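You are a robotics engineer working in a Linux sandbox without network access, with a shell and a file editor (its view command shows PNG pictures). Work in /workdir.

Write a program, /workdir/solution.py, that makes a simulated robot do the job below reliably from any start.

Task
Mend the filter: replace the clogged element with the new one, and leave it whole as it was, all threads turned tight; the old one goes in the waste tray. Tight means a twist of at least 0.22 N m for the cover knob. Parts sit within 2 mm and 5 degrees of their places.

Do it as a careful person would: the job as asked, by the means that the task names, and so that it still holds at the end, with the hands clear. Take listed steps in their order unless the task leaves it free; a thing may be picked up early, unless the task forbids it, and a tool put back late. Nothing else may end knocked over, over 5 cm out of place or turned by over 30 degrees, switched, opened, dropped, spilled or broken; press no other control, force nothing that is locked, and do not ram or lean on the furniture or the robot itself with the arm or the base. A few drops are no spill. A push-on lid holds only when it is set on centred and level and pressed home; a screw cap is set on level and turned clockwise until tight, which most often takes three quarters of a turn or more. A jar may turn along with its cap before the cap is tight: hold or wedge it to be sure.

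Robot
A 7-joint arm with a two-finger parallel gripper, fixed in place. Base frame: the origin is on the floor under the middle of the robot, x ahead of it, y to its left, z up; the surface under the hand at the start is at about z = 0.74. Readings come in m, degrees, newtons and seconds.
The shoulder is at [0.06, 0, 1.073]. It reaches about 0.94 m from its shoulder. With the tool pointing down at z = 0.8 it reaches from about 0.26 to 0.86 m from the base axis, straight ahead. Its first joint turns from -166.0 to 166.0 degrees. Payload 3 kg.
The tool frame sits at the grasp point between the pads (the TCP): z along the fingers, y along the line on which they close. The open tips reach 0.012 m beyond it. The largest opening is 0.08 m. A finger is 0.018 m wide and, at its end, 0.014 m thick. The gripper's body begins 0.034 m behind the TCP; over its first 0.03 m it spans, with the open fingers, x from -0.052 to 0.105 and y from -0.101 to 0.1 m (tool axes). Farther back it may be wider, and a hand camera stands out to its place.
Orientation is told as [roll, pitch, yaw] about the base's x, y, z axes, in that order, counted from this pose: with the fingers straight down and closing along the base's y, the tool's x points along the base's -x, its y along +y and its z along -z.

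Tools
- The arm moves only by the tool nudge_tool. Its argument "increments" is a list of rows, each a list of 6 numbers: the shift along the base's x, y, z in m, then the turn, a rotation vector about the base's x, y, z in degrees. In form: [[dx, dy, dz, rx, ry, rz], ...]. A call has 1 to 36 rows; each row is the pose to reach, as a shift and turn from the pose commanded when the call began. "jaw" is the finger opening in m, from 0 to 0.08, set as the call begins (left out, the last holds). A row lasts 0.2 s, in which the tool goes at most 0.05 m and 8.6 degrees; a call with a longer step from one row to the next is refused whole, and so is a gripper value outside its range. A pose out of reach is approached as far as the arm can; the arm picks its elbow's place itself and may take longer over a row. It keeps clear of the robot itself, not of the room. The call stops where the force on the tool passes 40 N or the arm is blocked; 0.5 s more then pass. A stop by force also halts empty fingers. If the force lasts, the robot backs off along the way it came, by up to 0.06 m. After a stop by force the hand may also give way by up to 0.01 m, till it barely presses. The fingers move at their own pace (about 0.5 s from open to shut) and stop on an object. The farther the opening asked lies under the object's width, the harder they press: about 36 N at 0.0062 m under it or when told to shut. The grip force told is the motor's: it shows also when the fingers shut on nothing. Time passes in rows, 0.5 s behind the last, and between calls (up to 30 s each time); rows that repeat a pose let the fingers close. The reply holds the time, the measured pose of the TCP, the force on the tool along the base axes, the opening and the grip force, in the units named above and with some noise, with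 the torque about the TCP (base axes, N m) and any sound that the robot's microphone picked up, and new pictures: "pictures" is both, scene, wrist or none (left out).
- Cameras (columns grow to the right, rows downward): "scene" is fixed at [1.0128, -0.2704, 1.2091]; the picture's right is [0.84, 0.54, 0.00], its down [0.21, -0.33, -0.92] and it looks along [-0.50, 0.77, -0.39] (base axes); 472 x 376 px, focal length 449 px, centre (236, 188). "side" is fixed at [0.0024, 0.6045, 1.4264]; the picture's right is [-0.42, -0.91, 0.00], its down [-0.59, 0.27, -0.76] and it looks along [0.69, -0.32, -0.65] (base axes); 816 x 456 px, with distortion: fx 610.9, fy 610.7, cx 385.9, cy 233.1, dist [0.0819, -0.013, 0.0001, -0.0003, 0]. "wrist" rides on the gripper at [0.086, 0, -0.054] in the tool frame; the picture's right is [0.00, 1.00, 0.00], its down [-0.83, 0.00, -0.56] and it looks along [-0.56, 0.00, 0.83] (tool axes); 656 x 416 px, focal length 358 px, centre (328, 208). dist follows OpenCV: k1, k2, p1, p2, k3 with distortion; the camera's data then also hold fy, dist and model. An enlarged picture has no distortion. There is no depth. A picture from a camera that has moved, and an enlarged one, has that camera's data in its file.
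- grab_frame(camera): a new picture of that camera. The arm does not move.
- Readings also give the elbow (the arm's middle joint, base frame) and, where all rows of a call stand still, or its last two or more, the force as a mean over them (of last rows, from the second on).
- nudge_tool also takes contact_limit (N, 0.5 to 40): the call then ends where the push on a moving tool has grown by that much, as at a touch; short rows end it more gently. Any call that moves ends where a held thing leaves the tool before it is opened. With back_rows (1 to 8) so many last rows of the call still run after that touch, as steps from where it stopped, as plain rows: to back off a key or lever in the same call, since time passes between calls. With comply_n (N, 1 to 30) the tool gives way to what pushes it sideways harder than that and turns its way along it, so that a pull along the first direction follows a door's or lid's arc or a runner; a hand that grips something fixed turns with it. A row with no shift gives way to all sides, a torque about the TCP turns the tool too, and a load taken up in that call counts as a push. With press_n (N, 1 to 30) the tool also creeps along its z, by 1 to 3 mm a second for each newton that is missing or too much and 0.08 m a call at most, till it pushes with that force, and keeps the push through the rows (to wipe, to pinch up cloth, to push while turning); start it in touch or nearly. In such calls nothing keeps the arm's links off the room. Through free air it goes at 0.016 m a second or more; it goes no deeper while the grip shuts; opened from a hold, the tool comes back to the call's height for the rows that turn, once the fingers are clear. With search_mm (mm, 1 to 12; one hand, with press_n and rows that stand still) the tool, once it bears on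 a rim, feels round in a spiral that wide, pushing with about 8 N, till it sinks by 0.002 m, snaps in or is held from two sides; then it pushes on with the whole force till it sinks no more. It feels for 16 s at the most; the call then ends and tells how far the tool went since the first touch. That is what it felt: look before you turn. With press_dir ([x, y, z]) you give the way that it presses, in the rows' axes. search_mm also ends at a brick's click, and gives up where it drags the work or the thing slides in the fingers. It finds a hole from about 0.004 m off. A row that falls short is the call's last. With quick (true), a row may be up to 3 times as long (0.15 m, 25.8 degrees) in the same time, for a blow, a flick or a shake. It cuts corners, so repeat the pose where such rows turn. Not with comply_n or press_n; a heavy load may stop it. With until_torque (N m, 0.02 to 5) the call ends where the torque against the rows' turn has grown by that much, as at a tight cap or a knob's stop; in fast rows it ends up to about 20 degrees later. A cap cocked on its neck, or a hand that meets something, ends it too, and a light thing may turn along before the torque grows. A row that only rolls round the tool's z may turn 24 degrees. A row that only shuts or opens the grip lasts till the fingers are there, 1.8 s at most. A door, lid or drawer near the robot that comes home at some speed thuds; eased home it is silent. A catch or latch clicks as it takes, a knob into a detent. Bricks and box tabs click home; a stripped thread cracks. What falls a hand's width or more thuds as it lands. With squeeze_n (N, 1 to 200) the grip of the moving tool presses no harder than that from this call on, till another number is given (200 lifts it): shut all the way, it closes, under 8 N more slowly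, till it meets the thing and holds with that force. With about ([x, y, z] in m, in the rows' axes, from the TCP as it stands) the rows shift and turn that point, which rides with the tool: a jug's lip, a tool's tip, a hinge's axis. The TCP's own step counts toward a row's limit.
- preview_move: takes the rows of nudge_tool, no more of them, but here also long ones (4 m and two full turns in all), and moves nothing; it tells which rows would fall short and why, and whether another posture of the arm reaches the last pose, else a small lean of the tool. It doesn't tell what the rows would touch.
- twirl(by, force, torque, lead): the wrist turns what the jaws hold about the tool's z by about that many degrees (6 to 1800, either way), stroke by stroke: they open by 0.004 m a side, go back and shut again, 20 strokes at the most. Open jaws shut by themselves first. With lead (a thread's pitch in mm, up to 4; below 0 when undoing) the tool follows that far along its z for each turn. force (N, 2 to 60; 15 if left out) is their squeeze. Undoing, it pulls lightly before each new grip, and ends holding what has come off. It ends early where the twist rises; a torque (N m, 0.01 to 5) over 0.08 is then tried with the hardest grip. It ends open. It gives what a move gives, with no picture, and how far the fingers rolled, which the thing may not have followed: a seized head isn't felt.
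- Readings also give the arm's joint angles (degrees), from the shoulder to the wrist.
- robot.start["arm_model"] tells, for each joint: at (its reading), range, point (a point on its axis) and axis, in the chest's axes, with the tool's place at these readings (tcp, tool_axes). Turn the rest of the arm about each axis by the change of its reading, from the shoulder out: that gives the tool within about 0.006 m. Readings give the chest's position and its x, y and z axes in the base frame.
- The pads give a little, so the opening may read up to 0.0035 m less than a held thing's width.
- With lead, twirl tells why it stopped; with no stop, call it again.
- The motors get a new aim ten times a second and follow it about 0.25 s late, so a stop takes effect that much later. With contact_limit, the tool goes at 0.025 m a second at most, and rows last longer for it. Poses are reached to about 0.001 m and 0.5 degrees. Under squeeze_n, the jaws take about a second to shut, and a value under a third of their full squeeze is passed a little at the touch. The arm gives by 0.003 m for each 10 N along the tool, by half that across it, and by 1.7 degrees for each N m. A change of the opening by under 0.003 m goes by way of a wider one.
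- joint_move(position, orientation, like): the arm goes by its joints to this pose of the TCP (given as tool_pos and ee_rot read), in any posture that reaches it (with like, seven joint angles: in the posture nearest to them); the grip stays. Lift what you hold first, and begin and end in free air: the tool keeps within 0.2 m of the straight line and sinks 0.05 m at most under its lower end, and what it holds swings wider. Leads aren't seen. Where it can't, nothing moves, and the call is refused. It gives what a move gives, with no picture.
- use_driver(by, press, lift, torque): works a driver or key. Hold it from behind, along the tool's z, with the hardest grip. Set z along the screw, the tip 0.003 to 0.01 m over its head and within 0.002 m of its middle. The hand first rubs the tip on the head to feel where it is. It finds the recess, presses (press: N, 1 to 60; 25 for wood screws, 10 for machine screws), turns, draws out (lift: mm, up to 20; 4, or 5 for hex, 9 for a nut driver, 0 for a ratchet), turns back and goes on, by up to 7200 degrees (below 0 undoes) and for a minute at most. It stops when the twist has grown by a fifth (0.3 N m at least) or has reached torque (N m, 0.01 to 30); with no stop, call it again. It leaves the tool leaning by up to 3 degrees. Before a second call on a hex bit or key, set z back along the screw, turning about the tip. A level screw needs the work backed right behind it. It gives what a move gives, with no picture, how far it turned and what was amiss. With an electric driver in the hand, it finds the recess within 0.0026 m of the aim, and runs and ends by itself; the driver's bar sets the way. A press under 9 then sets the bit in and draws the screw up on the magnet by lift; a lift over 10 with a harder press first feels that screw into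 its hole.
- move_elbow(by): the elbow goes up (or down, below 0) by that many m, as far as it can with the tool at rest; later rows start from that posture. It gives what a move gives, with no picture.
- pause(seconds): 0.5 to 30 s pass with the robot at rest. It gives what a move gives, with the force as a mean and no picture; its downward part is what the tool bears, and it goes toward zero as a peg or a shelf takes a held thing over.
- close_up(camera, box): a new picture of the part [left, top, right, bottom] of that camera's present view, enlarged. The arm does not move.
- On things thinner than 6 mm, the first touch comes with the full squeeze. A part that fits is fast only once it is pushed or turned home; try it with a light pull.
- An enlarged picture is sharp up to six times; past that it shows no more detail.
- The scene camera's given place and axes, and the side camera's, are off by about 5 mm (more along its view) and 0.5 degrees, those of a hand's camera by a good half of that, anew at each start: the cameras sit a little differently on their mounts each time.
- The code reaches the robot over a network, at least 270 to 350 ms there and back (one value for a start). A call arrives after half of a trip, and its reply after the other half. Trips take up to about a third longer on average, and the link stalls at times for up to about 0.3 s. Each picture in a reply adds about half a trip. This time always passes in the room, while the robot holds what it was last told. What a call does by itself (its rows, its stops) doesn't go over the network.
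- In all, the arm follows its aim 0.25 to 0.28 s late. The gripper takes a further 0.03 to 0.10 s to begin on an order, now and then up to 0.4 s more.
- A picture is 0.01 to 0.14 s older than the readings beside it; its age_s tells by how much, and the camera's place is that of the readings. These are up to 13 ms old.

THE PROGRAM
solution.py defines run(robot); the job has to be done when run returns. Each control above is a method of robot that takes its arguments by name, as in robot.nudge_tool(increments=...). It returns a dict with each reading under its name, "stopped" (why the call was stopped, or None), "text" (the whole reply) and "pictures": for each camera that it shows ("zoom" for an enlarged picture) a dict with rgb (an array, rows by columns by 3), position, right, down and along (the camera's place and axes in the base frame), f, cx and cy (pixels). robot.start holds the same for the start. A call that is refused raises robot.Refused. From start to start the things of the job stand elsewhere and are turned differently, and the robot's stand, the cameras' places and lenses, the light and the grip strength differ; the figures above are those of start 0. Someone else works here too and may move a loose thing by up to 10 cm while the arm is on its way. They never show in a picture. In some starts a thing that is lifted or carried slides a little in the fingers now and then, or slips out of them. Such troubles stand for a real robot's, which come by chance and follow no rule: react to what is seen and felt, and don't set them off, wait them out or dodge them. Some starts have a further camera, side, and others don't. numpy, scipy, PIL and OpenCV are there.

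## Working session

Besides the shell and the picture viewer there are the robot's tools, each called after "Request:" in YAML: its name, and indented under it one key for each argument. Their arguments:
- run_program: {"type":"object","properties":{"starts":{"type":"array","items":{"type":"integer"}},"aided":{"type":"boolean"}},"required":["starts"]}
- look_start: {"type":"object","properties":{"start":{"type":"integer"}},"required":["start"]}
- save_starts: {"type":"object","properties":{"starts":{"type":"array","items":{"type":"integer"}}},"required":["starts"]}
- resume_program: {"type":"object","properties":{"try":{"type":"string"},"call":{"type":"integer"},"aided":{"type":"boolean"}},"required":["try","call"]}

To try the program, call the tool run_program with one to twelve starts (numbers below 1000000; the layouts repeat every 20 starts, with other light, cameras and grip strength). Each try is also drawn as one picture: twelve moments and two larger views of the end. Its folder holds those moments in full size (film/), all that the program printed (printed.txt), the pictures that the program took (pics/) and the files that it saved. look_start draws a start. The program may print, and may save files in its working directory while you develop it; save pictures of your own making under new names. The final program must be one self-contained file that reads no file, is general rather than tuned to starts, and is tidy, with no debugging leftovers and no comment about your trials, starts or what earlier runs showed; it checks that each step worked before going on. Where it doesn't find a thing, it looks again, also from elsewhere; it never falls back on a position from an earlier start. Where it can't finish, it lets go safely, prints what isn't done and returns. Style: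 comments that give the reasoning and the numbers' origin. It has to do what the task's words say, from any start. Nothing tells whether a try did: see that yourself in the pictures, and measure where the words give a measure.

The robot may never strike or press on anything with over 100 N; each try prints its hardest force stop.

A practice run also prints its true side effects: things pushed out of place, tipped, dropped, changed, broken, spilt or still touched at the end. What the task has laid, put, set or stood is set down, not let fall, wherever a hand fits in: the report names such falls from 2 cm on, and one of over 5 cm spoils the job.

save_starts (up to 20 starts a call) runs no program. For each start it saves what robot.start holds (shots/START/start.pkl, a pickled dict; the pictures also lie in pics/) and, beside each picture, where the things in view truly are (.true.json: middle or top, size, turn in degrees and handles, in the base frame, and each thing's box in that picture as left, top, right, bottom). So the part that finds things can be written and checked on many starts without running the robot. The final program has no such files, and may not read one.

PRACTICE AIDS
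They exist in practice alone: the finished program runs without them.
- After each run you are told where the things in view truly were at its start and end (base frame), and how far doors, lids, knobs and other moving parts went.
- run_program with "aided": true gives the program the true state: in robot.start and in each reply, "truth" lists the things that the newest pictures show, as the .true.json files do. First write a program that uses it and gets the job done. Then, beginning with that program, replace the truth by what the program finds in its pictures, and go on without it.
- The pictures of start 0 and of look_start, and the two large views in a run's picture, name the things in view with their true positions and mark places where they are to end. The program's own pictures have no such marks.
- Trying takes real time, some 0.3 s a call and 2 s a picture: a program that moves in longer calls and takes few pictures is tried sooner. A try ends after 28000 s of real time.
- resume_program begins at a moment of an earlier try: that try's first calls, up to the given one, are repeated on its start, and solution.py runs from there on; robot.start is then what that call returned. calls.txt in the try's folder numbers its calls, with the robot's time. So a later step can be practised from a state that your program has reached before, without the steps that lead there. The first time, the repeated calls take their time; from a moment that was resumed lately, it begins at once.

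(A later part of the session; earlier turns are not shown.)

Request:
run_program:
  starts: [70200,70201,70202,70203,70204,70205,70206,70207,70208,70209,70210,70211]
  aided: false

```text
start 70200: the program ran to its end; ended at 916 s after 341 calls; force stops 2, the hardest at 40 N; side effects: none; picture: runs/056_start70200/film.png
truly, at the start (base frame, m): new element middle [0.515, 0.57, 0.763], turned -135.0 degrees; filter cover middle [0.559, 0.417, 0.794], turned -45.0 degrees; cover knob middle [0.559, 0.417, 0.833], turned -45.0 degrees; waste tray inside top [0.696, 0.264, 0.744], turned -63.0 degrees
truly, at the end (base frame, m): new element middle [0.559, 0.418, 0.777], turned -135.0 degrees; filter cover middle [0.558, 0.418, 0.794], turned -45.0 degrees; cover knob middle [0.559, 0.417, 0.833], turned -47.0 degrees; clogged element middle [0.697, 0.266, 0.767], turned -69.0 degrees; waste tray inside top [0.696, 0.264, 0.744], turned -63.0 degrees; waste tray middle [0.696, 0.264, 0.755], turned -63.0 degrees; filter leaflet middle [0.854, 0.537, 0.873], turned -43.0 degrees
Done: find the filter, the new element and the tray.
Done: undo the knob.
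Done: take the cover off.
Done: put the clogged element in the tray.
Done: fit the new element.
Done: fit the cover.
Done: screw the knob on.
The knob holds 0.34 N m.
Done: turn the knob tight.
Done: see that the clogged element is still in the tray.

start 70201: the program ran to its end; ended at 894 s after 319 calls; force stops 0; side effects: none; picture: runs/056_start70201/film.png
truly, at the start (base frame, m): new element middle [0.473, 0.144, 0.763], turned -168.0 degrees; filter cover middle [0.59, -0.05, 0.794], turned -90.0 degrees; cover knob middle [0.59, -0.05, 0.833], turned -90.0 degrees; waste tray inside top [0.578, -0.281, 0.744], turned -87.0 degrees; waste tray middle [0.578, -0.281, 0.755], turned -87.0 degrees
truly, at the end (base frame, m): new element middle [0.59, -0.05, 0.777], turned -167.0 degrees; filter cover middle [0.59, -0.05, 0.794], turned -90.0 degrees; cover knob middle [0.59, -0.05, 0.833], turned -95.0 degrees; clogged element middle [0.579, -0.281, 0.767], turned -116.0 degrees; waste tray inside top [0.578, -0.281, 0.744], turned -87.0 degrees; waste tray middle [0.578, -0.281, 0.755], turned -87.0 degrees
Done: find the filter, the new element and the tray.
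Done: undo the knob.
Done: take the cover off.
Done: put the clogged element in the tray.
Done: fit the new element.
Done: fit the cover.
Done: screw the knob on.
The knob holds 0.28 N m.
Done: turn the knob tight.
Done: see that the clogged element is still in the tray.

start 70202: the program ran to its end; ended at 931 s after 345 calls; force stops 1, the hardest at 40 N; side effects: none; picture: runs/056_start70202/film.png
truly, at the start (base frame, m): new element middle [0.166, 0.555, 0.763], turned 87.0 degrees; filter cover middle [0.488, 0.417, 0.794], turned -45.0 degrees; cover knob middle [0.488, 0.417, 0.833], turned -45.0 degrees; waste tray inside top [0.661, 0.2, 0.744], turned -61.0 degrees
truly, at the end (base frame, m): new element middle [0.488, 0.417, 0.777], turned 88.0 degrees; filter cover middle [0.488, 0.417, 0.794], turned -45.0 degrees; cover knob middle [0.488, 0.417, 0.833], turned -49.0 degrees; clogged element middle [0.663, 0.203, 0.767], turned -73.0 degrees; waste tray inside top [0.661, 0.2, 0.744], turned -61.0 degrees; waste tray middle [0.661, 0.2, 0.755], turned -61.0 degrees
Done: find the filter, the new element and the tray.
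Done: undo the knob.
Done: take the cover off.
Done: put the clogged element in the tray.
Done: fit the new element.
Done: fit the cover.
Done: screw the knob on.
The knob holds 0.26 N m.
Done: turn the knob tight.
Done: see that the clogged element is still in the tray.

start 70203: the program ran to its end; ended at 913 s after 320 calls; force stops 1, the hardest at 40 N; side effects: none; picture: runs/056_start70203/film.png
truly, at the start (base frame, m): new element middle [0.574, 0.167, 0.763], turned 96.0 degrees; filter cover middle [0.59, -0.05, 0.794], turned -90.0 degrees; cover knob middle [0.59, -0.05, 0.833], turned -90.0 degrees; waste tray inside top [0.66, -0.381, 0.744], turned -59.0 degrees
truly, at the end (base frame, m): new element middle [0.591, -0.05, 0.777], turned 97.0 degrees; filter cover middle [0.59, -0.05, 0.794], turned -91.0 degrees; cover knob middle [0.59, -0.05, 0.833], turned -90.0 degrees; clogged element middle [0.662, -0.381, 0.767], turned -120.0 degrees; waste tray inside top [0.66, -0.381, 0.744], turned -59.0 degrees; waste tray middle [0.66, -0.381, 0.755], turned -59.0 degrees
Done: find the filter, the new element and the tray.
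Done: undo the knob.
Done: take the cover off.
Done: put the clogged element in the tray.
Done: fit the new element.
Done: fit the cover.
Done: screw the knob on.
The knob holds 0.27 N m.
Done: turn the knob tight.
Done: see that the clogged element is still in the tray.

start 70204: the program ran to its end; ended at 963 s after 344 calls; force stops 1, the hardest at 40 N; side effects: none; picture: runs/056_start70204/film.png
truly, at the start (base frame, m): new element middle [0.686, 0.411, 0.763], turned -90.0 degrees; filter cover middle [0.594, 0.311, 0.794], turned -45.0 degrees; cover knob middle [0.594, 0.311, 0.833], turned -45.0 degrees; waste tray inside top [0.866, 0.067, 0.744], turned -52.0 degrees
truly, at the end (base frame, m): new element middle [0.594, 0.311, 0.777], turned -120.0 degrees; filter cover middle [0.594, 0.311, 0.794], turned -48.0 degrees; cover knob middle [0.594, 0.311, 0.833], turned 131.0 degrees; clogged element middle [0.842, 0.065, 0.767], turned -86.0 degrees; waste tray inside top [0.866, 0.067, 0.744], turned -52.0 degrees; waste tray middle [0.866, 0.067, 0.755], turned -52.0 degrees; filter leaflet middle [0.889, 0.464, 0.873], turned -35.0 degrees
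Done: find the filter, the new element and the tray.
Done: undo the knob.
Done: take the cover off.
Done: put the clogged element in the tray.
Done: fit the new element.
The cover slipped out of the fingers; looking for it.
Done: fit the cover.
Done: screw the knob on.
The knob holds 0.24 N m.
Done: turn the knob tight.
Done: see that the clogged element is still in the tray.

start 70205: the program ran to its end; ended at 892 s after 316 calls; force stops 1, the hardest at 40 N; side effects: none; picture: runs/056_start70205/film.png
truly, at the start (base frame, m): new element middle [0.484, 0.207, 0.763], turned 63.0 degrees; filter cover middle [0.59, -0.15, 0.794], turned -90.0 degrees; cover knob middle [0.59, -0.15, 0.833], turned -90.0 degrees; waste tray inside top [0.521, -0.424, 0.744], turned -90.0 degrees
truly, at the end (base frame, m): new element middle [0.59, -0.15, 0.777], turned 63.0 degrees; filter cover middle [0.59, -0.15, 0.794], turned -88.0 degrees; cover knob middle [0.59, -0.15, 0.833], turned -89.0 degrees; clogged element middle [0.521, -0.424, 0.767], turned -129.0 degrees; waste tray inside top [0.521, -0.424, 0.744], turned -90.0 degrees; waste tray middle [0.521, -0.424, 0.755], turned -90.0 degrees
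Done: find the filter, the new element and the tray.
Done: undo the knob.
Done: take the cover off.
Done: put the clogged element in the tray.
Done: fit the new element.
Done: fit the cover.
Done: screw the knob on.
The knob holds 0.27 N m.
Done: turn the knob tight.
Done: see that the clogged element is still in the tray.

start 70206: the program ran to its end; ended at 1134 s after 492 calls; force stops 0; side effects: none; picture: runs/056_start70206/film.png
truly, at the start (base frame, m): new element middle [0.706, 0.005, 0.763], turned 54.0 degrees; filter cover middle [0.59, -0.15, 0.794], turned -90.0 degrees; cover knob middle [0.59, -0.15, 0.833], turned -90.0 degrees; waste tray inside top [0.544, -0.357, 0.744], turned -64.0 degrees
truly, at the end (base frame, m): new element middle [0.59, -0.15, 0.777], turned 54.0 degrees; filter cover middle [0.59, -0.15, 0.794], turned -90.0 degrees; cover knob middle [0.59, -0.15, 0.833], turned -89.0 degrees; clogged element middle [0.546, -0.357, 0.767], turned -123.0 degrees; waste tray inside top [0.544, -0.357, 0.744], turned -64.0 degrees; waste tray middle [0.544, -0.357, 0.755], turned -64.0 degrees; filter leaflet middle [0.859, -0.206, 0.873], turned -88.0 degrees
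Done: find the filter, the new element and the tray.
Done: undo the knob.
Done: take the cover off.
Done: put the clogged element in the tray.
Done: fit the new element.
Done: fit the cover.
Done: screw the knob on.
The knob holds 0.28 N m.
Done: turn the knob tight.
Done: see that the clogged element is still in the tray.

start 70207: the program ran to its end; ended at 933 s after 332 calls; force stops 2, the hardest at 40 N; side effects: none; picture: runs/056_start70207/film.png
truly, at the start (base frame, m): new element middle [0.598, 0.083, 0.763], turned 167.0 degrees; filter cover middle [0.59, -0.1, 0.794], turned -90.0 degrees; cover knob middle [0.59, -0.1, 0.833], turned -90.0 degrees; waste tray inside top [0.591, -0.319, 0.744], turned -121.0 degrees; waste tray middle [0.591, -0.319, 0.755], turned -121.0 degrees
truly, at the end (base frame, m): new element middle [0.59, -0.1, 0.777], turned 167.0 degrees; filter cover middle [0.59, -0.1, 0.794], turned -87.0 degrees; cover knob middle [0.59, -0.1, 0.833], turned 32.0 degrees; clogged element middle [0.594, -0.319, 0.767], turned -118.0 degrees; waste tray inside top [0.591, -0.319, 0.744], turned -121.0 degrees; waste tray middle [0.591, -0.319, 0.755], turned -121.0 degrees; filter leaflet middle [0.936, -0.135, 0.873], turned -91.0 degrees
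Done: find the filter, the new element and the tray.
Done: undo the knob.
Done: take the cover off.
Done: put the clogged element in the tray.
Done: fit the new element.
Done: fit the cover.
Done: screw the knob on.
The knob holds 0.23 N m.
Done: turn the knob tight.
Done: see that the clogged element is still in the tray.

start 70208: the program ran to its end; ended at 886 s after 313 calls; force stops 0; side effects: none; picture: runs/056_start70208/film.png
truly, at the start (base frame, m): new element middle [0.718, 0.352, 0.763], turned 90.0 degrees; filter cover middle [0.59, 0.0, 0.794], turned -90.0 degrees; cover knob middle [0.59, 0.0, 0.833], turned -90.0 degrees; waste tray inside top [0.547, -0.326, 0.744], turned -104.0 degrees
truly, at the end (base frame, m): new element middle [0.59, 0.0, 0.777], turned 90.0 degrees; filter cover middle [0.59, 0.0, 0.794], turned -90.0 degrees; cover knob middle [0.59, 0.0, 0.833], turned -91.0 degrees; clogged element middle [0.548, -0.325, 0.767], turned -121.0 degrees; waste tray inside top [0.547, -0.326, 0.744], turned -104.0 degrees; waste tray middle [0.547, -0.326, 0.755], turned -104.0 degrees
Done: find the filter, the new element and the tray.
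Done: undo the knob.
Done: take the cover off.
Done: put the clogged element in the tray.
Done: fit the new element.
Done: fit the cover.
Done: screw the knob on.
The knob holds 0.25 N m.
Done: turn the knob tight.
Done: see that the clogged element is still in the tray.

start 70209: the program ran to its end; ended at 1050 s after 406 calls; force stops 0; side effects: none; picture: runs/056_start70209/film.png
truly, at the start (base frame, m): new element middle [0.589, -0.021, 0.763], turned 63.0 degrees; filter cover middle [0.59, -0.2, 0.794], turned -90.0 degrees; cover knob middle [0.59, -0.2, 0.833], turned -90.0 degrees; waste tray inside top [0.62, -0.444, 0.744], turned -102.0 degrees
truly, at the end (base frame, m): new element middle [0.59, -0.201, 0.777], turned 63.0 degrees; filter cover middle [0.59, -0.2, 0.794], turned -90.0 degrees; cover knob middle [0.59, -0.2, 0.833], turned -145.0 degrees; clogged element middle [0.622, -0.445, 0.767], turned -132.0 degrees; waste tray inside top [0.62, -0.444, 0.744], turned -102.0 degrees; waste tray middle [0.62, -0.444, 0.755], turned -102.0 degrees; filter leaflet middle [0.869, -0.132, 0.873], turned -108.0 degrees
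Done: find the filter, the new element and the tray.
Done: undo the knob.
Done: take the cover off.
Done: put the clogged element in the tray.
Done: fit the new element.
Done: fit the cover.
Done: screw the knob on.
The knob holds 0.26 N m.
Done: turn the knob tight.
Done: see that the clogged element is still in the tray.

start 70210: the program ran to its end; ended at 846 s after 298 calls; force stops 0; side effects: none; picture: runs/056_start70210/film.png
truly, at the start (base frame, m): new element middle [0.39, 0.612, 0.763], turned 103.0 degrees; filter cover middle [0.488, 0.488, 0.794], turned -45.0 degrees; cover knob middle [0.488, 0.488, 0.833], turned -45.0 degrees; waste tray inside top [0.655, 0.227, 0.744], turned -47.0 degrees
truly, at the end (base frame, m): new element middle [0.488, 0.488, 0.777], turned 103.0 degrees; filter cover middle [0.488, 0.488, 0.794], turned -45.0 degrees; cover knob middle [0.488, 0.488, 0.833], turned -46.0 degrees; clogged element middle [0.657, 0.23, 0.767], turned -70.0 degrees; waste tray inside top [0.655, 0.227, 0.744], turned -47.0 degrees; waste tray middle [0.655, 0.227, 0.755], turned -47.0 degrees
Done: find the filter, the new element and the tray.
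Done: undo the knob.
Done: take the cover off.
Done: put the clogged element in the tray.
Done: fit the new element.
Done: fit the cover.
Done: screw the knob on.
The knob holds 0.25 N m.
Done: turn the knob tight.
Done: see that the clogged element is still in the tray.

start 70211: the program ran to its end; ended at 1308 s after 596 calls; force stops 3, the hardest at 40 N; side effects: none; picture: runs/056_start70211/film.png
truly, at the start (base frame, m): new element middle [0.329, 0.589, 0.763], turned 75.0 degrees; filter cover middle [0.488, 0.417, 0.794], turned -45.0 degrees; cover knob middle [0.488, 0.417, 0.833], turned -45.0 degrees; waste tray inside top [0.818, 0.319, 0.744], turned -50.0 degrees
truly, at the end (base frame, m): new element middle [0.488, 0.418, 0.777], turned 83.0 degrees; filter cover middle [0.488, 0.418, 0.794], turned -51.0 degrees; cover knob middle [0.488, 0.417, 0.833], turned -45.0 degrees; clogged element middle [0.795, 0.311, 0.767], turned -69.0 degrees; waste tray inside top [0.818, 0.319, 0.744], turned -50.0 degrees; waste tray middle [0.818, 0.319, 0.755], turned -50.0 degrees; filter leaflet middle [0.604, 0.67, 0.873], turned -52.0 degrees
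Done: find the filter, the new element and the tray.
Done: undo the knob.
Done: take the cover off.
Done: put the clogged element in the tray.
The new element slipped out of the fingers; looking for it.
Done: fit the new element.
Done: fit the cover.
Done: screw the knob on.
The knob holds 0.26 N m.
Done: turn the knob tight.
Done: see that the clogged element is still in the tray.
```

```bash
cd /workdir; for d in runs/056*; do echo "$d: $(awk '{print $4}' $d/calls.txt | sort | uniq -c | tr -s ' \n' ' ')"; done; for s in 70206 70211; do awk '{print $4}' runs/056_start$s/calls.txt | uniq -c | awk '{printf "%s%s ", $1, substr($2,1,1)}' | sed 's/.*t /…t /'; echo; done
```

```text
runs/056_start70200:  67 grab_frame 1 joint_move 7 move_elbow 174 nudge_tool 80 pause 6 preview_move 6 twirl 
runs/056_start70201:  71 grab_frame 1 joint_move 9 move_elbow 180 nudge_tool 46 pause 6 preview_move 6 twirl 
runs/056_start70202:  69 grab_frame 1 joint_move 14 move_elbow 181 nudge_tool 68 pause 6 preview_move 6 twirl 
runs/056_start70203:  72 grab_frame 1 joint_move 13 move_elbow 181 nudge_tool 40 pause 7 preview_move 6 twirl 
runs/056_start70204:  78 grab_frame 1 joint_move 4 move_elbow 199 nudge_tool 48 pause 8 preview_move 6 twirl 
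runs/056_start70205:  69 grab_frame 1 joint_move 20 move_elbow 174 nudge_tool 40 pause 6 preview_move 6 twirl 
runs/056_start70206:  67 grab_frame 1 joint_move 19 move_elbow 184 nudge_tool 209 pause 6 preview_move 6 twirl 
runs/056_start70207:  71 grab_frame 1 joint_move 27 move_elbow 181 nudge_tool 40 pause 6 preview_move 6 twirl 
runs/056_start70208:  69 grab_frame 1 joint_move 16 move_elbow 175 nudge_tool 40 pause 6 preview_move 6 twirl 
runs/056_start70209:  67 grab_frame 1 joint_move 5 move_elbow 184 nudge_tool 136 pause 6 preview_move 7 twirl 
runs/056_start70210:  68 grab_frame 1 joint_move 8 move_elbow 169 nudge_tool 40 pause 6 preview_move 6 twirl 
runs/056_start70211:  82 grab_frame 1 joint_move 15 move_elbow 286 nudge_tool 198 pause 8 preview_move 6 twirl 
…t 3n 1m 1g 5n 1g 1n 1g 35n 40p 1n 40p 1n 31p 1n 17p 1n 6p 1n 7p 1n 5p 1n 3p 1n 3p 1n 4p 1n 2p 1n 2p 1n 1p 1n 8p 1n 40p 3n 1m 1g 1n 1m 1g 1n 1m 1g 1n 
…t 3n 1g 5n 1g 2n 1g 35n 15p 1n 26p 1n 3p 1n 4p 1n 4p 1n 3p 1n 2p 1n 3p 1n 3p 1n 3p 1n 3p 1n 2p 1n 2p 1n 2p 1n 3p 1n 2p 1n 3p 1n 3p 1n 3p 1n 2p 1n 2p 1n 3p 1n 3p 1n 3p 1n 2p 1n 3p 1n 2p 1n 3p 1n 2p 1n 3p 1n 2p 1n 2p 1n 3p 1n 3p 1n 3p 1n 3p 1n 4p 1n 3p 1n 3p 1n 2p 1n 3p 1n 3p 1n 3p 1n 2p 1n 2p 3n 1g 5n 1g 2n 1g 35n 40p 3n 1m 1g 1n 1g 1n 1g 1n 
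```

View /workdir/runs/056_start70211/film.png

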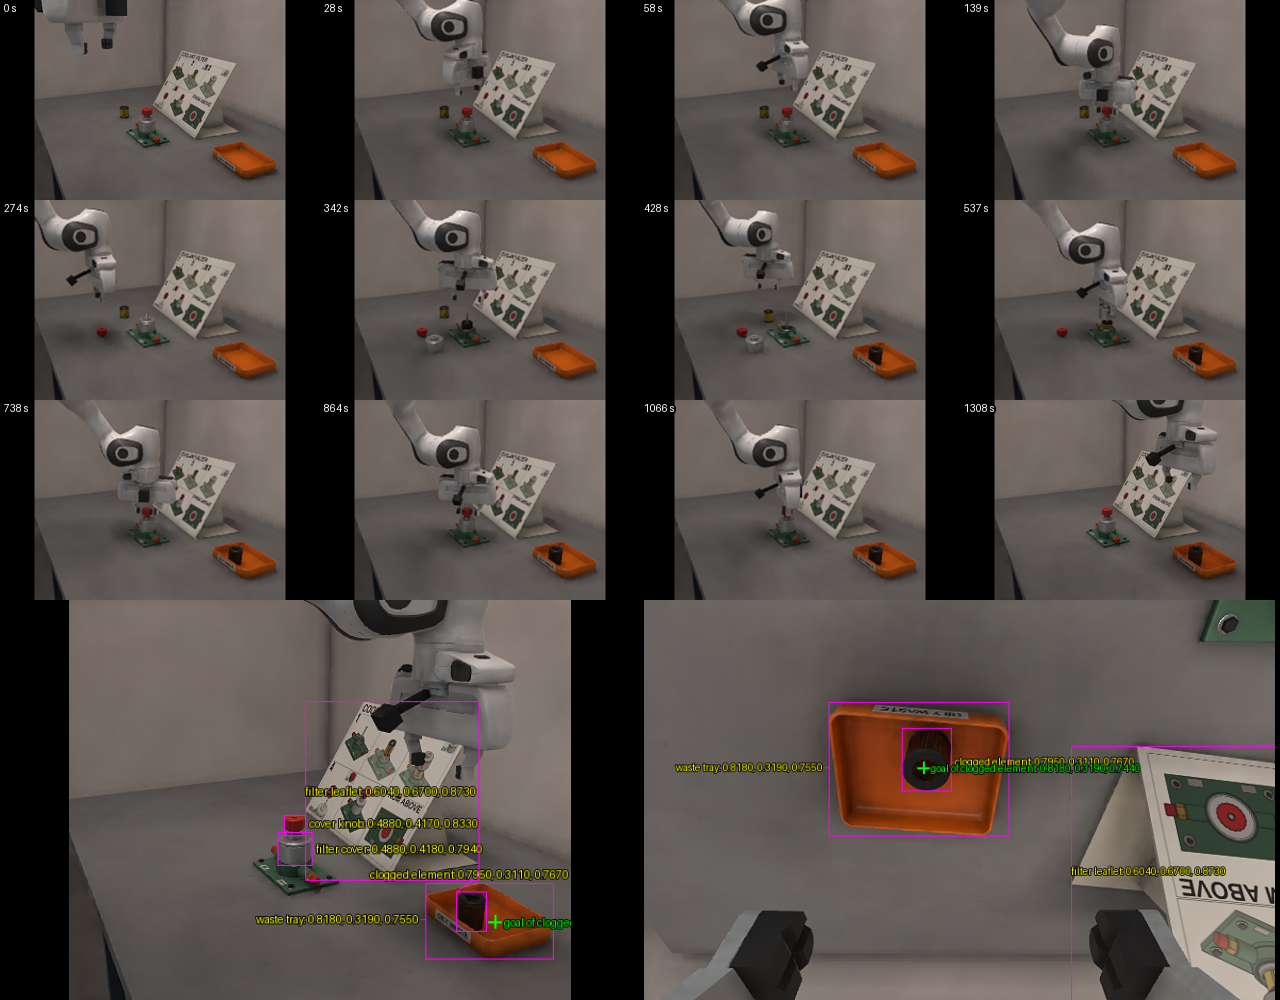

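```bash
cd /workdir; cmp solution.py runs/056_start70211/solution.py && cmp solution.py keep/v5.py && echo "solution.py is the file that was run"; grep -nEi "pickle|truth|debug|imwrite|trial|start [0-9]" solution.py; grep -h holds runs/056*/printed.txt | sort | sed -n '1p;$p'
```

```text
solution.py is the file that was run
375:        trial, errors = moved(x), [x]
377:            pixels = view.project(trial.mid + local @ facing_eye(*trial, view.eye)[0])
The knob holds 0.23 N m.
The knob holds 0.34 N m.
```

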